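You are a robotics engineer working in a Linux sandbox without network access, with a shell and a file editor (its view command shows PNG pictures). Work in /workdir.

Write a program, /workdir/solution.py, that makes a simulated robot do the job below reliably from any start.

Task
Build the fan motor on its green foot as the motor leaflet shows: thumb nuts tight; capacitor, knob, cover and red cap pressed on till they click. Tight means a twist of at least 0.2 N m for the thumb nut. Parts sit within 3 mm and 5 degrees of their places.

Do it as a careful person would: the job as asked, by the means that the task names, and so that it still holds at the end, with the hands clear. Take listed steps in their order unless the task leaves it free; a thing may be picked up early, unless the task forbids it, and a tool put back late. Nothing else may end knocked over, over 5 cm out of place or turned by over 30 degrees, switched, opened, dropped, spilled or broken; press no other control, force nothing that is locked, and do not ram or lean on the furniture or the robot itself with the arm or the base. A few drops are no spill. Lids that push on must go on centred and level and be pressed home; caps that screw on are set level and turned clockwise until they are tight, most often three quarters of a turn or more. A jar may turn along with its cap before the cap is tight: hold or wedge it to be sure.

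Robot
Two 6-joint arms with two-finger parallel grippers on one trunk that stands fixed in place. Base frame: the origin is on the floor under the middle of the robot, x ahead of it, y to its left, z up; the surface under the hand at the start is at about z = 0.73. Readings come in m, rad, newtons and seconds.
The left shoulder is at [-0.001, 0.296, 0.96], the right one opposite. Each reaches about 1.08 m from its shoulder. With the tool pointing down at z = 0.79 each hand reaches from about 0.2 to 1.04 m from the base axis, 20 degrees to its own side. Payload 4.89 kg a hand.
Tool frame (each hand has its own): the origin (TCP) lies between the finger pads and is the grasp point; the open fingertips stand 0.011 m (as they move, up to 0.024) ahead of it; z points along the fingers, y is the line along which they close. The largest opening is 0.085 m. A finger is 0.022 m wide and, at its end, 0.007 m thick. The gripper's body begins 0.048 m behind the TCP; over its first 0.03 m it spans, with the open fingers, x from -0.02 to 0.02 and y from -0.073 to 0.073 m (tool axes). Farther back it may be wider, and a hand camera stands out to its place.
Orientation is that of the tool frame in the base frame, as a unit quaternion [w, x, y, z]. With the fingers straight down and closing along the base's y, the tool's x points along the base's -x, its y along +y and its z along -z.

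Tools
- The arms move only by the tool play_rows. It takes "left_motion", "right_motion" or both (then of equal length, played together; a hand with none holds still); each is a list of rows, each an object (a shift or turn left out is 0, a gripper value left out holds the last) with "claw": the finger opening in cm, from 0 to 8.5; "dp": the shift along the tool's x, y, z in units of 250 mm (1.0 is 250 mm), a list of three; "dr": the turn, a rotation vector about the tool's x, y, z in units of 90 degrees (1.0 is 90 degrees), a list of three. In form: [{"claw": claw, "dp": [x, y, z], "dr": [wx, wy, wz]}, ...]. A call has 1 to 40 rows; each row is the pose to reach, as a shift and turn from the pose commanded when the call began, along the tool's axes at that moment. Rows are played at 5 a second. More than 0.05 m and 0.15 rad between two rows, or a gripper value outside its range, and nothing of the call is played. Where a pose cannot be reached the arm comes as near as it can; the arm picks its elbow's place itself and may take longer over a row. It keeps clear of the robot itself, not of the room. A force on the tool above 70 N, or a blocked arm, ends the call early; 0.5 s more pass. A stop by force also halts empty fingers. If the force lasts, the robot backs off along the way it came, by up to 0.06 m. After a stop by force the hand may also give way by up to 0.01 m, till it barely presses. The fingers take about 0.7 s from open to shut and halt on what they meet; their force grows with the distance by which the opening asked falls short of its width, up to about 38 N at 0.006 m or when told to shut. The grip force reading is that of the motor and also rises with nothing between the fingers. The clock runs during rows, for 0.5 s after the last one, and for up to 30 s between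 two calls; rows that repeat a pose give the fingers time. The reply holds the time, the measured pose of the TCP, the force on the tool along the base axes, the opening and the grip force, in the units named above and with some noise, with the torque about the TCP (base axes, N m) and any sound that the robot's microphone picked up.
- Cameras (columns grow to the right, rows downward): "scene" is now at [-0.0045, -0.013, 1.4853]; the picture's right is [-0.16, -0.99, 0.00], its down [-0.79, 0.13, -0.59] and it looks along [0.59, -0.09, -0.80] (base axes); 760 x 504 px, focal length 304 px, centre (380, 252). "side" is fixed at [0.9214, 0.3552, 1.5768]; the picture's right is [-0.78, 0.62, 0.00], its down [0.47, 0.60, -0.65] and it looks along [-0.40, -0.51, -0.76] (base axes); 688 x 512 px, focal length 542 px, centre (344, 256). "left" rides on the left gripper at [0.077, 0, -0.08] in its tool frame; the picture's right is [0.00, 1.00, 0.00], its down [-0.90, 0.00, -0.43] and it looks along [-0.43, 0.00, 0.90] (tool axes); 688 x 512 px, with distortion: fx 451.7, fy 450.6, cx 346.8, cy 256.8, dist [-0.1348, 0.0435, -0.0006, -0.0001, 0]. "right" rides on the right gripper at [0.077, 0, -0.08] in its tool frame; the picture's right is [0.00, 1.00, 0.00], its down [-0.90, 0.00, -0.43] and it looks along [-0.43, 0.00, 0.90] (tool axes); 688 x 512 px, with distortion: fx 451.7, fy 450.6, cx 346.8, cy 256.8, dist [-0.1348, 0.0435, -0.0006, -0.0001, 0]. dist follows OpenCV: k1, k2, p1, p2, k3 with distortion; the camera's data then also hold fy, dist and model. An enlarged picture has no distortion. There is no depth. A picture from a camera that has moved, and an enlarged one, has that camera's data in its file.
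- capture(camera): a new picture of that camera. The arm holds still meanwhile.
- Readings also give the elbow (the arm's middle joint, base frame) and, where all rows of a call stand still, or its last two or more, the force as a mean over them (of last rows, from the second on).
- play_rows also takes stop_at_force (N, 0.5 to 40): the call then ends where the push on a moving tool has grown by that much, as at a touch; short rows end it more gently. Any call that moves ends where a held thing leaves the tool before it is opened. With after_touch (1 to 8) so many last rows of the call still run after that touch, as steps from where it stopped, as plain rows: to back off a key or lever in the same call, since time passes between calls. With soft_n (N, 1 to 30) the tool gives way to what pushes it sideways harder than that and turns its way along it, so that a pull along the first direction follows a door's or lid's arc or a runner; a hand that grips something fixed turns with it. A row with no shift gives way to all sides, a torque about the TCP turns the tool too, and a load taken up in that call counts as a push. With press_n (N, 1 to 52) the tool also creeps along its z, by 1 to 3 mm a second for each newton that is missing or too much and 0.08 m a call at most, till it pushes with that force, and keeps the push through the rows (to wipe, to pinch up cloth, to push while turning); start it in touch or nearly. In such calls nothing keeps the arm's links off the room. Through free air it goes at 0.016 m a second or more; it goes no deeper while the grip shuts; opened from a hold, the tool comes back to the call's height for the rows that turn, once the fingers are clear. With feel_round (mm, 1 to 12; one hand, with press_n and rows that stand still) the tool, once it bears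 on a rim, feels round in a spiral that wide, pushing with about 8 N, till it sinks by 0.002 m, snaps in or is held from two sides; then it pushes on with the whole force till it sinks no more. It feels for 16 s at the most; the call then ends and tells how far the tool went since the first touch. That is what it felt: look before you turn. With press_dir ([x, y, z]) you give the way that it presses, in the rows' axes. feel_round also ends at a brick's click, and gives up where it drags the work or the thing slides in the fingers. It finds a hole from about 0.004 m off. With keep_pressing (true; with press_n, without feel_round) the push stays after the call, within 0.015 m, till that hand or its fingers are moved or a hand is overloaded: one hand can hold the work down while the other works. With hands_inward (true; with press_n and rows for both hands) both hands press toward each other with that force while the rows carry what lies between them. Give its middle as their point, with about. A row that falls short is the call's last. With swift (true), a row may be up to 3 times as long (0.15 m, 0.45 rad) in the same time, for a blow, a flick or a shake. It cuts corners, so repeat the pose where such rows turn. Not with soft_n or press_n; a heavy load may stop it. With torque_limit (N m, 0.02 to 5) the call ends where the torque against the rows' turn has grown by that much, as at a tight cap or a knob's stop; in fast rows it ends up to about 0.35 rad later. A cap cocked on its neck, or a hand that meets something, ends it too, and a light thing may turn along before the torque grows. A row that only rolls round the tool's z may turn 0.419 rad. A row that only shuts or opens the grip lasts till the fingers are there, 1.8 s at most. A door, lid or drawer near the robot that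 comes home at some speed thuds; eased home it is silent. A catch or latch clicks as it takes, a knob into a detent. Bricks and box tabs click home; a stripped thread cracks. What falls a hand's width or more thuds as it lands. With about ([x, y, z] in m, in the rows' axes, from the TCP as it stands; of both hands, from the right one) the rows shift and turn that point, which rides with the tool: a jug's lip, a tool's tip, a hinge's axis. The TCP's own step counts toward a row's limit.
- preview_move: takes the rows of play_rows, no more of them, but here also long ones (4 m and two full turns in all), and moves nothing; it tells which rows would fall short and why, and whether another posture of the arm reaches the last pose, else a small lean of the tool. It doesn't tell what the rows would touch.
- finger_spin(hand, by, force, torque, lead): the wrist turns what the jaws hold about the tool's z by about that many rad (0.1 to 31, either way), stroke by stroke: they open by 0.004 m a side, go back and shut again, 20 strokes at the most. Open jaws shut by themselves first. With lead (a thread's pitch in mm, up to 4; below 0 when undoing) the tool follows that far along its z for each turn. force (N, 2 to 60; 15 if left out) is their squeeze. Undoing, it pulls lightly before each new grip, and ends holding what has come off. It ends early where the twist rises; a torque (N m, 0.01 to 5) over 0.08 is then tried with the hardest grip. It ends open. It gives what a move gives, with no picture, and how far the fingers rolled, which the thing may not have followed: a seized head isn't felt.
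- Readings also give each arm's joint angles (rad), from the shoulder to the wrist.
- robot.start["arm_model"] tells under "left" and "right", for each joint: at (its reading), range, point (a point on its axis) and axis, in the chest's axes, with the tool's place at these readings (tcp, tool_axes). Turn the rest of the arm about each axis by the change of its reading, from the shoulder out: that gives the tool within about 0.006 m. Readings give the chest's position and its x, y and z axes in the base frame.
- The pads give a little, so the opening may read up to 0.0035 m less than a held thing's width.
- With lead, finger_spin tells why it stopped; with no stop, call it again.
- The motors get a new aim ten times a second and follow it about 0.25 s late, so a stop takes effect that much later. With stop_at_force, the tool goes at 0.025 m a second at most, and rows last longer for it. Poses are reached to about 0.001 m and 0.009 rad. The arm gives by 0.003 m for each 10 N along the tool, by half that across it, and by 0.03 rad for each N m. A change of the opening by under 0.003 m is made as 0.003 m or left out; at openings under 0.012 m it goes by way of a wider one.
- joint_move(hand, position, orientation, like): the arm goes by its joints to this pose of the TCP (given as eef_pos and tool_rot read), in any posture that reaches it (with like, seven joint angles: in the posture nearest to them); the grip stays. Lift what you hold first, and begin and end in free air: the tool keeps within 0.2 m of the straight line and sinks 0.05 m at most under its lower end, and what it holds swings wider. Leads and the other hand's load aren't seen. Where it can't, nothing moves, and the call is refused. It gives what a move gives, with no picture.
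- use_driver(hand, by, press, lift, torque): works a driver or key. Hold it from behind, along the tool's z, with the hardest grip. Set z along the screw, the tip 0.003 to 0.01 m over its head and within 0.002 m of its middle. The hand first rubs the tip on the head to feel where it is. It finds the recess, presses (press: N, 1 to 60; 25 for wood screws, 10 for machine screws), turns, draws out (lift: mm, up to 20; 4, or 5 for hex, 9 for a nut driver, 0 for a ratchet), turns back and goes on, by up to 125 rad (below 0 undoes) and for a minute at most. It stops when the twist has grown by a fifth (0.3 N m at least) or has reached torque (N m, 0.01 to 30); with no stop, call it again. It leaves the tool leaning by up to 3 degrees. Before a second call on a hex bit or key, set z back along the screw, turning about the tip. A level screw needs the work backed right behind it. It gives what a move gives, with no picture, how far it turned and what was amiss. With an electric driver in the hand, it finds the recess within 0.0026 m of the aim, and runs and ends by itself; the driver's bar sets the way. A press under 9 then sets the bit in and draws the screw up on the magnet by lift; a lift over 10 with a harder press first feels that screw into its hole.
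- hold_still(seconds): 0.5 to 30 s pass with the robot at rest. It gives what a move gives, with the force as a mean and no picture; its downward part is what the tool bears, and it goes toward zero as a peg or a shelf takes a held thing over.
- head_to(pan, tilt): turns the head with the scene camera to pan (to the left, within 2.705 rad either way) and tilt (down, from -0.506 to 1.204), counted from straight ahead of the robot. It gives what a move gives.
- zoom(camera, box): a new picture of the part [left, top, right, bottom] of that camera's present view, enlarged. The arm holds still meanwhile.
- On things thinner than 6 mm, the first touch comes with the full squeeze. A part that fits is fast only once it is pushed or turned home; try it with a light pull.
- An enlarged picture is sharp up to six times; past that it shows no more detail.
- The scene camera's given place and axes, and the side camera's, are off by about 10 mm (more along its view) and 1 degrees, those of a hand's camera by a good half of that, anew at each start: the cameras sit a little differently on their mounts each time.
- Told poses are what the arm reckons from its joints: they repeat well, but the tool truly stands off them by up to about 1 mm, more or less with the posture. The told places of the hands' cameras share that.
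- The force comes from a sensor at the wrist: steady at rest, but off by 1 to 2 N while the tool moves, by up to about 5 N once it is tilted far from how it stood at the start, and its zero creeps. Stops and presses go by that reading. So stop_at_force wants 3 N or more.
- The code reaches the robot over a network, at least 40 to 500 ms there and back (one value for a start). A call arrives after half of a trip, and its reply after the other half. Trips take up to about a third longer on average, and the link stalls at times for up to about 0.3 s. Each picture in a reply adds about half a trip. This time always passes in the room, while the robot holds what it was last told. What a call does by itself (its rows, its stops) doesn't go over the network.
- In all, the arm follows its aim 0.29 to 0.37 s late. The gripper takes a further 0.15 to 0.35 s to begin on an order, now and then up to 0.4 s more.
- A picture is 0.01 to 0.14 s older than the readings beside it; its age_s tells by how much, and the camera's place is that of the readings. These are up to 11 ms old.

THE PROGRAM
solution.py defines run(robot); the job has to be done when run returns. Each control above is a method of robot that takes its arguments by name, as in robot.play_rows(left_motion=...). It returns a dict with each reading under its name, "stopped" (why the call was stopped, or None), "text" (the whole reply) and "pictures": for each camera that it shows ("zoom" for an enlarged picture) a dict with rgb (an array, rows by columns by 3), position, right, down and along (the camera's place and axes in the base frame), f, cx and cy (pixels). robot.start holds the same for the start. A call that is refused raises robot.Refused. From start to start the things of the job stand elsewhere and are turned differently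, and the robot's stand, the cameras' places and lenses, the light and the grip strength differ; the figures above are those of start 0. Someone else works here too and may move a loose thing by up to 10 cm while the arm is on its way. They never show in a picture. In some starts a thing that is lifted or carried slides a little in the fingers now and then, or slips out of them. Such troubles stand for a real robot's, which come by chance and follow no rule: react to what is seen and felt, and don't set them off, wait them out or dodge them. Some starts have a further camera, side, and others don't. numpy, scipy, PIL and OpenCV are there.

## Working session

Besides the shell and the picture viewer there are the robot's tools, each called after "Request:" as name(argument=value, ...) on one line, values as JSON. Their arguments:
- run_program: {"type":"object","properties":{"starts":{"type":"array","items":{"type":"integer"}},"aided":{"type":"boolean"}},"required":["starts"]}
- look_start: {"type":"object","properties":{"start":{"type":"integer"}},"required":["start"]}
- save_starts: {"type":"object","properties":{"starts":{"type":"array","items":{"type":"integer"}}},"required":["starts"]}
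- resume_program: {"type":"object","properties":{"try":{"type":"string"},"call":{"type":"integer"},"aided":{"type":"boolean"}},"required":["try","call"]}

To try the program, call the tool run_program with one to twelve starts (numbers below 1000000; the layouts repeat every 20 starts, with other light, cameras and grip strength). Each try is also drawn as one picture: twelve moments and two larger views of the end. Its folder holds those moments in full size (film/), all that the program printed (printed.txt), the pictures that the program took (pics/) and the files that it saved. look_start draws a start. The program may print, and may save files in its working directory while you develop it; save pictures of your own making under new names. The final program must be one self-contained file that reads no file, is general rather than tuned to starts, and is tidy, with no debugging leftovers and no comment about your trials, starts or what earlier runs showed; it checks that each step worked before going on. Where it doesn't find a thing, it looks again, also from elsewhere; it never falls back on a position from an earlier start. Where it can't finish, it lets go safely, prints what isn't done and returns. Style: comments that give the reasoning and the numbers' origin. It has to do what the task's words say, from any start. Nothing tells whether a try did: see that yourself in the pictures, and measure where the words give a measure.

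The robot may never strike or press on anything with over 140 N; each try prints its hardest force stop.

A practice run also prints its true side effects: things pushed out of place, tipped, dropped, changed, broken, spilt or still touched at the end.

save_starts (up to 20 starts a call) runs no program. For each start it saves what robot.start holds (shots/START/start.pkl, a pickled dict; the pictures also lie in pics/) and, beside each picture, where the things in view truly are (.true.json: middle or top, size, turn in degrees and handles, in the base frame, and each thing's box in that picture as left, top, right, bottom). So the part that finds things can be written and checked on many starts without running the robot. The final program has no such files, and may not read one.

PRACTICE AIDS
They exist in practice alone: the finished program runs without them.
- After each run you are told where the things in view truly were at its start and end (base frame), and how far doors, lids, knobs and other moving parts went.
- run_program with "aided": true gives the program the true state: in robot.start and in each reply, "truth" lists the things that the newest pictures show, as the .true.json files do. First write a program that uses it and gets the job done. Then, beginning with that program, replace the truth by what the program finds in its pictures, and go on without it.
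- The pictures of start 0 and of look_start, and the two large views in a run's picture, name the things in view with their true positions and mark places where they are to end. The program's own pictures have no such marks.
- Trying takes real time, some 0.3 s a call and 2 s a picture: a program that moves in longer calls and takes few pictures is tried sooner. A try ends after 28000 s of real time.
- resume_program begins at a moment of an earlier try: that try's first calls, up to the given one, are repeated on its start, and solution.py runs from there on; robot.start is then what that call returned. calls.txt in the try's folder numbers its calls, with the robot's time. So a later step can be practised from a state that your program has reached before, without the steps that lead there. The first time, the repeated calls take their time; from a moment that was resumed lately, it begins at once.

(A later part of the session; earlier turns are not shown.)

View /workdir/pics/t.png

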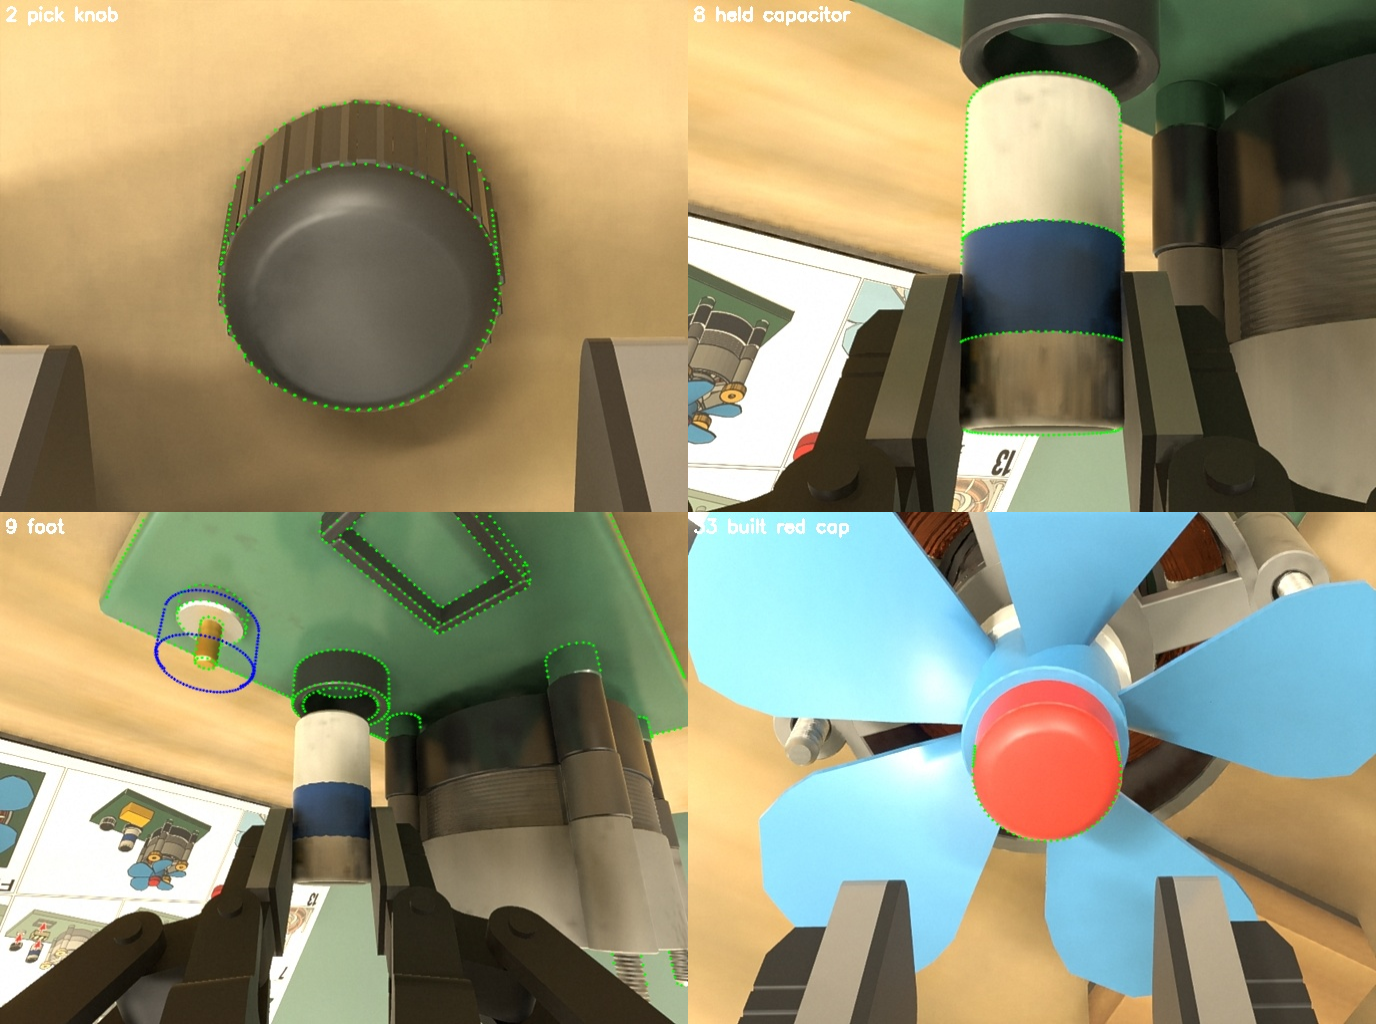

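View /workdir/runs/013_start0/film.png

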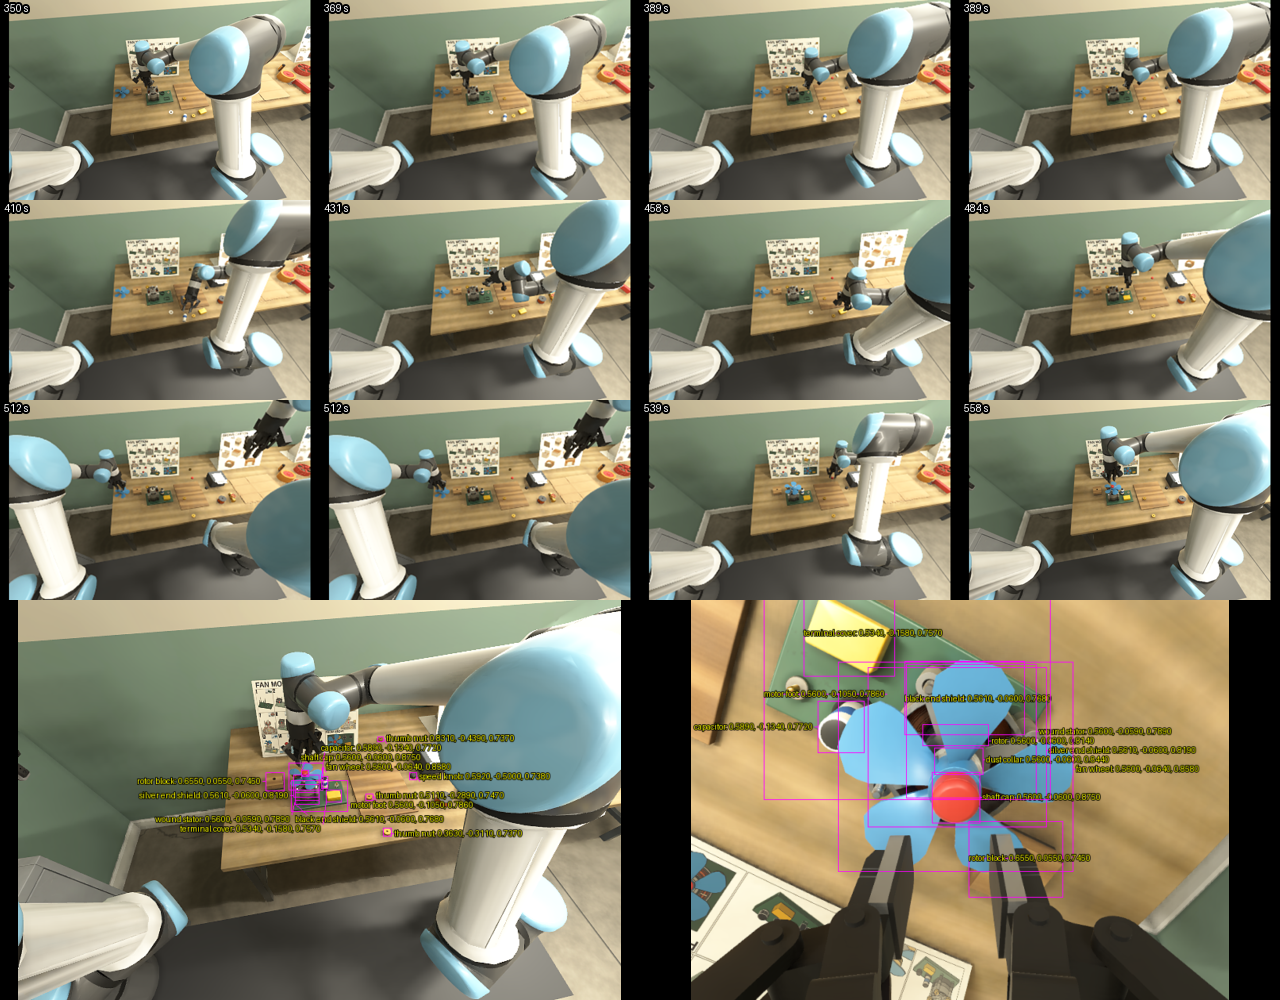

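```bash
cd /workdir; ls; wc -l src/*.py dev/*.py; cat dev/mk.sh
```

```text
__pycache__
dev
pics
runs
shots
solution.py
src
start0
  101 src/10_geometry.py
  151 src/20_shape.py
  156 src/30_parts.py
  151 src/40_vision.py
  146 src/50_arm.py
   93 src/60_bench.py
   61 dev/base0.py
   18 dev/dv.py
  118 dev/exp1.py
   57 dev/geofit.py
   49 dev/harness.py
   31 dev/main.py
   72 dev/multi.py
   14 dev/t1.py
   15 dev/t2.py
   22 dev/t3.py
   54 dev/t4.py
   23 dev/t5.py
   24 dev/t6.py
    6 dev/t7.py
   21 dev/vtools.py
 1383 total
#!/bin/bash
# usage: mk.sh extra files...   -> solution.py
cd /workdir; python - "$@" <<'P'
import sys,glob
fs=[f for f in sorted(glob.glob('src/*.py')) if not (f[4]>='7' and any('exp' in a for a in sys.argv[1:]))]+sys.argv[1:]
open('solution.py','w').write('\n\n\n'.join(open(f).read().strip('\n') for f in fs)+'\n')
P
python -m py_compile solution.py
```

```bash
cd /workdir; cat src/10_geometry.py src/20_shape.py src/30_parts.py
```

```text
import functools
import itertools
import math

import cv2
import numpy as np
from scipy.spatial.transform import Rotation

# Lengths are in mm, angles in rad and forces in N; readings are converted as they come in.
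X, Y, Z = np.eye(3)
PI = math.pi


# ---------------------------------------------------------------------------------------------
# Geometry
# ---------------------------------------------------------------------------------------------

def vec(*values):
    return np.array(values, float)


def norm(v):
    return float(np.linalg.norm(v))


def unit(v):
    return v / np.maximum(np.linalg.norm(v, axis=-1, keepdims=True), 1e-12)


def rot(v):
    """The rotation matrix of a rotation vector."""
    return cv2.Rodrigues(np.asarray(v, float))[0]


def rotvec(R):
    return Rotation.from_matrix(R).as_rotvec()


def heading(angle):
    return vec(math.cos(angle), math.sin(angle), 0)


def turns(n):
    """n angles evenly round the circle."""
    return np.arange(n) * 2 * PI / n


def wrap(angle, period=2 * PI):
    return (angle + period / 2) % period - period / 2


def angle_between(a, b):
    return math.atan2(norm(np.cross(a, b)), float(a @ b))


def shortest_turn(a, b):
    """The rotation vector that turns direction a into direction b by the shortest way."""
    axis = np.cross(a, b)
    return unit(axis if norm(axis) > 1e-9 else np.cross(a, vec(1, .3, .1))) * angle_between(a, b)


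class Pose:
    """A frame: its axes are the columns of R, its origin is p."""

    def __init__(self, p=(0, 0, 0), R=None):
        self.p = np.array(p, float)
        self.R = np.eye(3) if R is None else R

    def __matmul__(self, other):
        return Pose(self(other.p), self.R @ other.R)

    def __call__(self, points):
        return np.asarray(points, float) @ self.R.T + self.p

    def inv(self):
        return Pose(-self.p @ self.R, self.R.T)

    def shifted(self, by):
        return Pose(self.p + by, self.R)

    def turned(self, turn, about):
        R = rot(turn)
        return Pose(about + R @ (self.p - about), R @ self.R)

    @property
    def axis(self):
        return self.R[:, 2]

    @property
    def tilt(self):
        return angle_between(self.axis, Z)

    @property
    def yaw(self):
        """The turn about the vertical that is left when the tilt is taken out."""
        R = rot(shortest_turn(self.axis, Z)) @ self.R
        return math.atan2(R[1, 0], R[0, 0])


def upright(p, yaw=0.):
    return Pose(p, rot(Z * yaw))


# ---------------------------------------------------------------------------------------------
# Shapes: what edges a thing shows to a camera, and what it hides
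# ---------------------------------------------------------------------------------------------

class Shape:
    """A thing made of upright tubes and boxes, with points along its edges.

    An edge point is [centre of the edge's rounding, tangent, the normals of the two faces that
    meet there, radius of the rounding, length of edge that it stands for]. A wall point is
    [point on a tube's axis, radius, length]; where its outline lies depends on the view.
    """

    def __init__(self, spacing=1.5):
        self.spacing = spacing
        self.edges, self.walls = np.zeros((0, 14)), np.zeros((0, 5))
        self.tubes, self.boxes = np.zeros((0, 6)), []

    def _edge(self, centre, tangent, face1, face2, rounding, length):
        columns = np.broadcast_arrays(centre, tangent, face1, face2)
        tail = np.tile([rounding, length], (len(centre), 1))
        self.edges = np.vstack([self.edges, np.hstack(columns + (tail,))])

    def circle(self, r, z, at=(0, 0), out=0, up=1, rounding=0., trust=1.):
        """A rim whose faces look outward/inward and up/down; with one of them 0, a painted line."""
        n = max(12, round(2 * PI * r / self.spacing))
        a = (np.arange(n) + .5) * 2 * PI / n
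        radial = np.stack([np.cos(a), np.sin(a), 0 * a], 1)
        centre = vec(*at, z - up * rounding) + radial * (r - out * rounding)
        self._edge(centre, np.cross(Z, radial), radial * out if out else Z * up,
                   Z * up if up else radial * out, rounding, trust * 2 * PI * r / n)
        return self

    def line(self, a, b, face1, face2, rounding=0., trust=1.):
        n = max(2, round(norm(b - a) / self.spacing))
        centre = a + np.outer((np.arange(n) + .5) / n, b - a)
        self._edge(centre, unit(b - a), face1, face2, rounding, trust * norm(b - a) / n)
        return self

    def tube(self, r, z0, z1, bore=0., at=(0, 0), top=.4, bottom=.4, mouth=.4, trust=1.):
        """top, bottom and mouth are the roundings of its rims; None where it has no rim there."""
        # As a solid, a well rounded tube is three steps that lie within the rounding.
        high, low = (size if size and size > 1 else 0 for size in (top, bottom))
        for inset, cut in ((0, 1), (.3, .3), (1, 0)) if high or low else ((0, 0),):
            inset *= max(high, low)
            hole = bore + inset if bore and (mouth or 0) > 1 else bore
            self.tubes = np.vstack([self.tubes, [*at, hole, r - inset, z0 + cut * low, z1 - cut * high]])
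        for z, up, rounding in ((z1, 1, top), (z0, -1, bottom)):
            if rounding is not None:
                self.circle(r, z, at, 1, up, rounding, trust)
                if bore and mouth is not None:
                    self.circle(bore, z, at, -1, up, mouth, trust)
        z0, z1 = z0 + (bottom or 0), z1 - (top or 0)
        if z1 - z0 > 1:
            n = max(1, round((z1 - z0) / self.spacing))
            rows = [[*at, z0 + (i + .5) * (z1 - z0) / n, r, trust * (z1 - z0) / n] for i in range(n)]
            self.walls = np.vstack([self.walls, rows])
        return self

    def box(self, length, width, z0, z1, at=(0, 0), yaw=0., rounding=.4, trust=1., along=(0, 1, 2)):
        """along names the axes of the box whose edges count."""
        half, centre = vec(length, width, z1 - z0) / 2, vec(*at, (z0 + z1) / 2)
        self.solid(upright(centre, yaw), half - .3 * rounding)
        axes, inner = rot(Z * yaw).T, half - rounding
        for i in along:
            j, k = (i + 1) % 3, (i + 2) % 3
            for sj, sk in itertools.product((-1, 1), repeat=2):
                middle = centre + sj * inner[j] * axes[j] + sk * inner[k] * axes[k]
                self.line(middle - inner[i] * axes[i], middle + inner[i] * axes[i],
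                          sj * axes[j], sk * axes[k], rounding, trust)
        return self

    def solid(self, frame, half):
        """A box that takes up room but shows no edges."""
        self.boxes.append((frame, np.array(half, float)))
        return self

    def skin(self, spacing=2.5):
        """Points all over the surface."""
        def spread(a, b):
            return np.linspace(a, b, math.ceil((b - a) / spacing) + 1)

        points = []
        for x, y, bore, r, z0, z1 in self.tubes:
            rings = [(radius, z) for radius in spread(bore, r) for z in (z0, z1)]
            rings += [(radius, z) for radius in {bore or r, r} for z in spread(z0, z1)[1:-1]]
            for radius, z in rings:
                a = spread(0, 2 * PI * radius) / max(radius, 1e-9)
                points.append(np.column_stack([x + radius * np.cos(a), y + radius * np.sin(a), z + 0 * a]))
        for frame, half in self.boxes:
            grid = np.stack(np.meshgrid(*(spread(-h, h) for h in half)), -1).reshape(-1, 3)
            points.append(frame(grid[np.any(abs(grid) > half - 1e-6, 1)]))
        return np.vstack(points)

    def distance(self, points):
        """How far the nearest of the points is from the shape; below 0 if one is inside."""
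        outside = [abs((points - frame.p) @ frame.R) - half for frame, half in self.boxes]
        for x, y, bore, r, z0, z1 in self.tubes:
            radius = np.hypot(points[:, 0] - x, points[:, 1] - y)
            outside.append(np.column_stack([np.maximum(radius - r, bore - radius) if bore else radius - r,
                                            abs(points[:, 2] - (z0 + z1) / 2) - (z1 - z0) / 2]))
        return min(np.min(np.linalg.norm(np.maximum(d, 0), axis=1) + np.minimum(d.max(1), 0), initial=1e3)
                   for d in outside)

    def outline(self, eye, every=1):
        """Points, tangents and weights of the edges that face an eye given in the shape's frame."""
        e = self.edges[::every]
        sight = unit(eye - e[:, :3])
        a, b = np.sum(e[:, 6:9] * sight, 1), np.sum(e[:, 9:12] * sight, 1)
        crease = np.minimum(a, b) > 0
        normal = unit(np.where(crease[:, None], e[:, 6:9] + e[:, 9:12],
                               abs(b)[:, None] * e[:, 6:9] + abs(a)[:, None] * e[:, 9:12]))
        # Between two lit faces a rounding shows anywhere on its width, or not at all.
        weight = e[:, 13] * np.where(crease, 1 / (1 + (e[:, 12] / .5) ** 2), 1)
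        keep = (np.maximum(a, b) > .05) & ~(crease & (e[:, 12] > 1.3))
        points, tangents = [(e[:, :3] + e[:, 12:13] * normal)[keep]], [e[keep, 3:6]]
        weights = [weight[keep]]
        w = self.walls[::every]
        toward = (eye - w[:, :3]) * [1, 1, 0]
        cosine = w[:, 3:4] / np.maximum(np.linalg.norm(toward, axis=1, keepdims=True), 1e-9)
        keep = cosine[:, 0] < .9
        w, toward, cosine = w[keep], unit(toward[keep]), cosine[keep]
        for side in (-1, 1):
            normal = toward * cosine + side * np.cross(Z, toward) * np.sqrt(1 - cosine ** 2)
            points.append(w[:, :3] + w[:, 3:4] * normal)
            tangents.append(np.tile(Z, (len(w), 1)))
            weights.append(w[:, 4])
        return np.vstack(points), np.vstack(tangents), np.concatenate(weights) * every

    def hides(self, points, eye, shrink):
        """Which points the shape, made smaller all round by shrink, hides from the eye."""
        ray = eye - points + 1e-9
        hidden = np.zeros(len(points), bool)
        if len(self.tubes):
            cx, cy, bore, r, z0, z1 = self.tubes.T[:, :, None]
            px, py = points[:, 0] - cx, points[:, 1] - cy
            a = ray[:, 0] ** 2 + ray[:, 1] ** 2
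            b, c = px * ray[:, 0] + py * ray[:, 1], px ** 2 + py ** 2
            root = np.sqrt(np.maximum(b * b - a * (c - (r - shrink) ** 2), 0))
            low, high = (z0 + shrink - points[:, 2]) / ray[:, 2], (z1 - shrink - points[:, 2]) / ray[:, 2]
            t0 = np.maximum(np.maximum((-b - root) / a, np.minimum(low, high)), 0)
            t1 = np.minimum(np.minimum((-b + root) / a, np.maximum(low, high)), 1)
            widest = np.maximum(a * t0 ** 2 + 2 * b * t0, a * t1 ** 2 + 2 * b * t1) + c
            hidden |= np.any((t1 > t0) & (widest > np.where(bore > 0, (bore + shrink) ** 2, -1)), 0)
        for frame, half in self.boxes:
            p, d = (points - frame.p) @ frame.R, ray @ frame.R + 1e-9
            low, high = (shrink - half - p) / d, (half - shrink - p) / d
            hidden |= (np.minimum(np.maximum(low, high).min(1), 1)
                       > np.maximum(np.minimum(low, high).max(1), 0))
        return hidden
# ---------------------------------------------------------------------------------------------
# The kit, as measured in close pictures. Each part's frame has its origin under the part's axis
# and z up as it is built in. The foot's origin is under the motor's axis, with -y toward the knob.
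# ---------------------------------------------------------------------------------------------

TABLE = 730.
DIAGONALS = [heading(PI / 4 + k * PI / 2)[:2] for k in range(4)]
STUDS = [46.85 * d for d in DIAGONALS]
RING, SPINDLE, FRAME = (28, -74.2), (28.1, -122.4), (-26.25, -98.3)
PLATE, STUD_TOP = 16., 113.4


def foot_shape():
    shape = Shape(2.).box(109.8, 199.6, .5, PLATE, (0, -44.55), rounding=4.)
    for at in STUDS:
        shape.tube(6.97, PLATE, 25, at=at, bottom=0).tube(2.75, 25, 96.4, at=at, top=None, bottom=None)
        shape.tube(2.95, 96.4, STUD_TOP, at=at, top=1.2, bottom=0, trust=2.)
    shape.tube(16.5, PLATE, 27.8, 12.75, RING, bottom=0, mouth=.8)
    shape.tube(9, PLATE, 21, at=SPINDLE, bottom=0).tube(2.9, 21, 33.7, at=SPINDLE, top=1., bottom=0)
    for side in (-1, 1):
        shape.box(2.9, 37.2, PLATE, 21.8, FRAME + vec(side * 11.1, 0), along=(1,))
        shape.box(25.1, 2.9, PLATE, 21.8, FRAME + vec(0, side * 20.05))
    return shape


def shield_shape(height, spokes):
    """The ring, ears and spokes that both end shields have."""
    shape = Shape().tube(42, 0, height, 38.6)
    for k, d in enumerate(DIAGONALS):
        shape.tube(7.2, 0, height, 3.55, STUDS[k])
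        shape.box(19, 10, *spokes, 29.5 * d, PI / 4 + k * PI / 2, along=(0,))
    return shape


def stator_shape():
    shape = Shape().tube(40.6, 11.5, 29.6, 22.8)
    shape.tube(36.7, 27, 41.3, 25.3, top=3.5, mouth=3.5, bottom=None, trust=.5)
    shape.tube(36.7, 0, 14, 25.3, top=None, mouth=3.5, bottom=3.5, trust=.5)
    for at in STUDS:
        shape.tube(7.1, 11.5, 29.6, 3.65, at)
    return shape


def rotor_shape():
    shape = Shape().tube(5.9, 50.6, 125, top=1.5, bottom=None).tube(5.9, 0, 28, top=None, bottom=1.)
    shape.tube(21.76, 28, 44.8).tube(20, 44.8, 48.3, 13, bottom=None).tube(20, 24.5, 28, 13, top=None)
    return shape.tube(8.6, 44.8, 50.6, bottom=None).tube(8.6, 20, 28, top=None, trust=.3)


def bearing_shape():
    shape = Shape(1.).tube(15.94, 0, 10, 6.47)
    for r in (13.06, 9.34):
        shape.circle(r, 10).circle(r, 0, up=-1)
    return shape


def terminal_shape():
    shape = Shape(1.).box(36.2, 18.1, 0, 15.5, rounding=.6)
    for at in itertools.product((-12, 0, 12), (-4.5, 4.5)):
        shape.circle(2.67, 15.8, at)
    return shape


def cover_shape():
    shape = Shape(1.).solid(Pose((0, 0, 10.6)), (24.7, 15.7, 10.2))
    for a, b in itertools.product((-1, 1), repeat=2):
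        shape.line(vec(22.45 * a, 13.4 * b, 0), vec(22.45 * a, 13.4 * b, 20), a * X, b * Y, 2.9)
        z, r = (20.1, 1.1) if b > 0 else (.2, .2)
        shape.line(vec(-23, a * (16.3 - r), z), vec(23, a * (16.3 - r), z), a * Y, b * Z, r)
        shape.line(vec(a * (25.35 - r), -14, z), vec(a * (25.35 - r), 14, z), a * X, b * Z, r)
    return shape


def fan_shape():
    shape = Shape().tube(13, 0, 20, 6.1, trust=2.)
    # Half of a twisted blade's outline: out from the axis, across, and up from its middle.
    half = vec((12, 5, 5.3), (40, 18.7, 5.8), (50.8, 18.8, 4.6), (59.7, 9.3, 2))
    corners = np.vstack([half * [1, -1, -1], [60.4, 0, 0], half[::-1]])
    for k in range(5):
        blade = upright((0, 0, 10.3), k * 2 * PI / 5)
        for a, b in zip(blade(corners), blade(corners[1:])):
            shape.line(a, b, Z, Z, trust=.5).line(a, b, -Z, -Z, trust=.5)
        for out, length, width, pitch in ((17, 4, 7, .65), (27, 6, 10, .42), (44, 11, 14, .27)):
            shape.solid(blade @ Pose((out, 0, 0), rot(X * pitch)), (length, width, .3))
    return shape


class Kind:
    """A kind of part and how it can be held.

    period: the turn about its axis after which it is the same again, 0 if it is round.
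    width, band: the width that the fingers shut on, and between which heights it has it.
    tips: heights on the part for the fingertips, the best first.
    sides: the directions, counted from its y, along which the fingers may shut.
    room: the gap between each open finger and the part.
    """

    def __init__(self, name, shape, width, band, tips, period=0., sides=turns(24), room=5.):
        self.name, self.shape, self.width, self.band, self.tips = name, shape, width, band, tips
        self.period, self.sides, self.room = period, sides, room
        self.skin = shape.skin()
        self.height = self.skin[:, 2].max()
        self.middle = vec(0, 0, self.height / 2)
        self.radius = np.linalg.norm(self.skin - self.middle, axis=1).max()


FOOT = foot_shape()
FOOT_SKIN = FOOT.skin()
# The shields are as wide as the open hand, so they are taken by their hubs.
BLACK = Kind('black end shield', shield_shape(24, (0, 5)).tube(20.45, 5, 10, 16.5, mouth=.8, bottom=None)
             .tube(20.45, 0, 5, 7, top=.2), 40.9, (0, 10), (3,), PI / 2, turns(4), 1.6)
SILVER = Kind('silver end shield', shield_shape(32, (29, 32)).tube(20.56, 21, 32, 7, mouth=None)
              .tube(12.9, 32, 42, 6.9, bottom=None), 25.8, (32, 42), (33.5,), PI / 2, turns(8) + PI / 8)
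STATOR = Kind('stator', stator_shape(), 81.2, (11.5, 29.6), (15, 20), PI / 2, turns(4), 1.9)
ROTOR = Kind('rotor', rotor_shape(), 11.8, (70, 125), (92, 100), room=9.)
BEARING = Kind('bearing', bearing_shape(), 31.9, (0, 10), (2.5, 5.5))
SLEEVE = Kind('sleeve', Shape(1.).tube(9.8, 0, 10.5, 6.55), 19.6, (0, 10.5), (3, 5.5))
NUT = Kind('thumb nut', Shape(1.).tube(12.26, 4.2, 14, 3.52).tube(7, 0, 4.2, 3.52, top=None, trust=.3),
           24.5, (4.2, 14), (6,))
KNOB = Kind('knob', Shape(1.).tube(12.2, 0, 13.1, top=.2).tube(11.8, 11, 15, top=1.8, bottom=None),
            24.4, (0, 13), (3, 6))
CAPACITOR = Kind('capacitor', Shape(1.).tube(12.55, 0, 52.2, top=2., bottom=2.)
                 .circle(12.55, 24.2, out=1, up=0).circle(12.55, 40, out=1, up=0), 25.1, (22, 50), (28, 36))
TERMINAL = Kind('terminal block', terminal_shape(), 18.1, (0, 15.5), (8,), PI, turns(2))
COVER = Kind('cover', cover_shape(), 32.6, (0, 20), (8, 13), PI, turns(2))
COLLAR = Kind('collar', Shape(1.).tube(15.1, 0, 7.6, 6.37), 30.2, (0, 7.6), (2,))
FAN = Kind('fan', fan_shape(), 26, (15.6, 20), (16,), 2 * PI / 5)
CAP = Kind('red cap', Shape(1.).tube(11.05, 0, 12, top=2.4), 22.1, (0, 9.6), (2.5,))


class Step:
    """One part to build in: its seat in the foot's frame, and how far above that it first meets it."""

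    def __init__(self, kind, z, entry, at=(0, 0), yaw=0., finish=None):
        self.kind, self.seat, self.entry, self.finish = kind, upright((*at, z), yaw), entry - z, finish


SHAFT_TOP = 147.
# The leaflet's order. Each height is the sum of the parts underneath.
STEPS = [
    Step(BLACK, 25.6, STUD_TOP),
    Step(BEARING, 31.2, 35.6),
    Step(STATOR, 38.1, STUD_TOP - 11.5),
    Step(ROTOR, 22., 47.),
    Step(SLEEVE, 74., SHAFT_TOP),
    Step(BEARING, 84.3, SHAFT_TOP),
    Step(SILVER, 67.8, SHAFT_TOP - 31),
    *(Step(NUT, 100., STUD_TOP, STUDS[k], finish='screw') for k in (0, 2, 1, 3)),
    Step(KNOB, 21., 33.7, SPINDLE, finish='click'),
    Step(CAPACITOR, PLATE, 27.8, RING, finish='click'),
    Step(TERMINAL, PLATE, 21.8, FRAME, PI / 2),
    Step(COVER, PLATE, 32., FRAME, PI / 2, finish='click'),
    Step(COLLAR, 110., SHAFT_TOP),
    Step(FAN, 118., SHAFT_TOP, yaw=-PI / 2),
    Step(CAP, 138., SHAFT_TOP, finish='click'),
]
```

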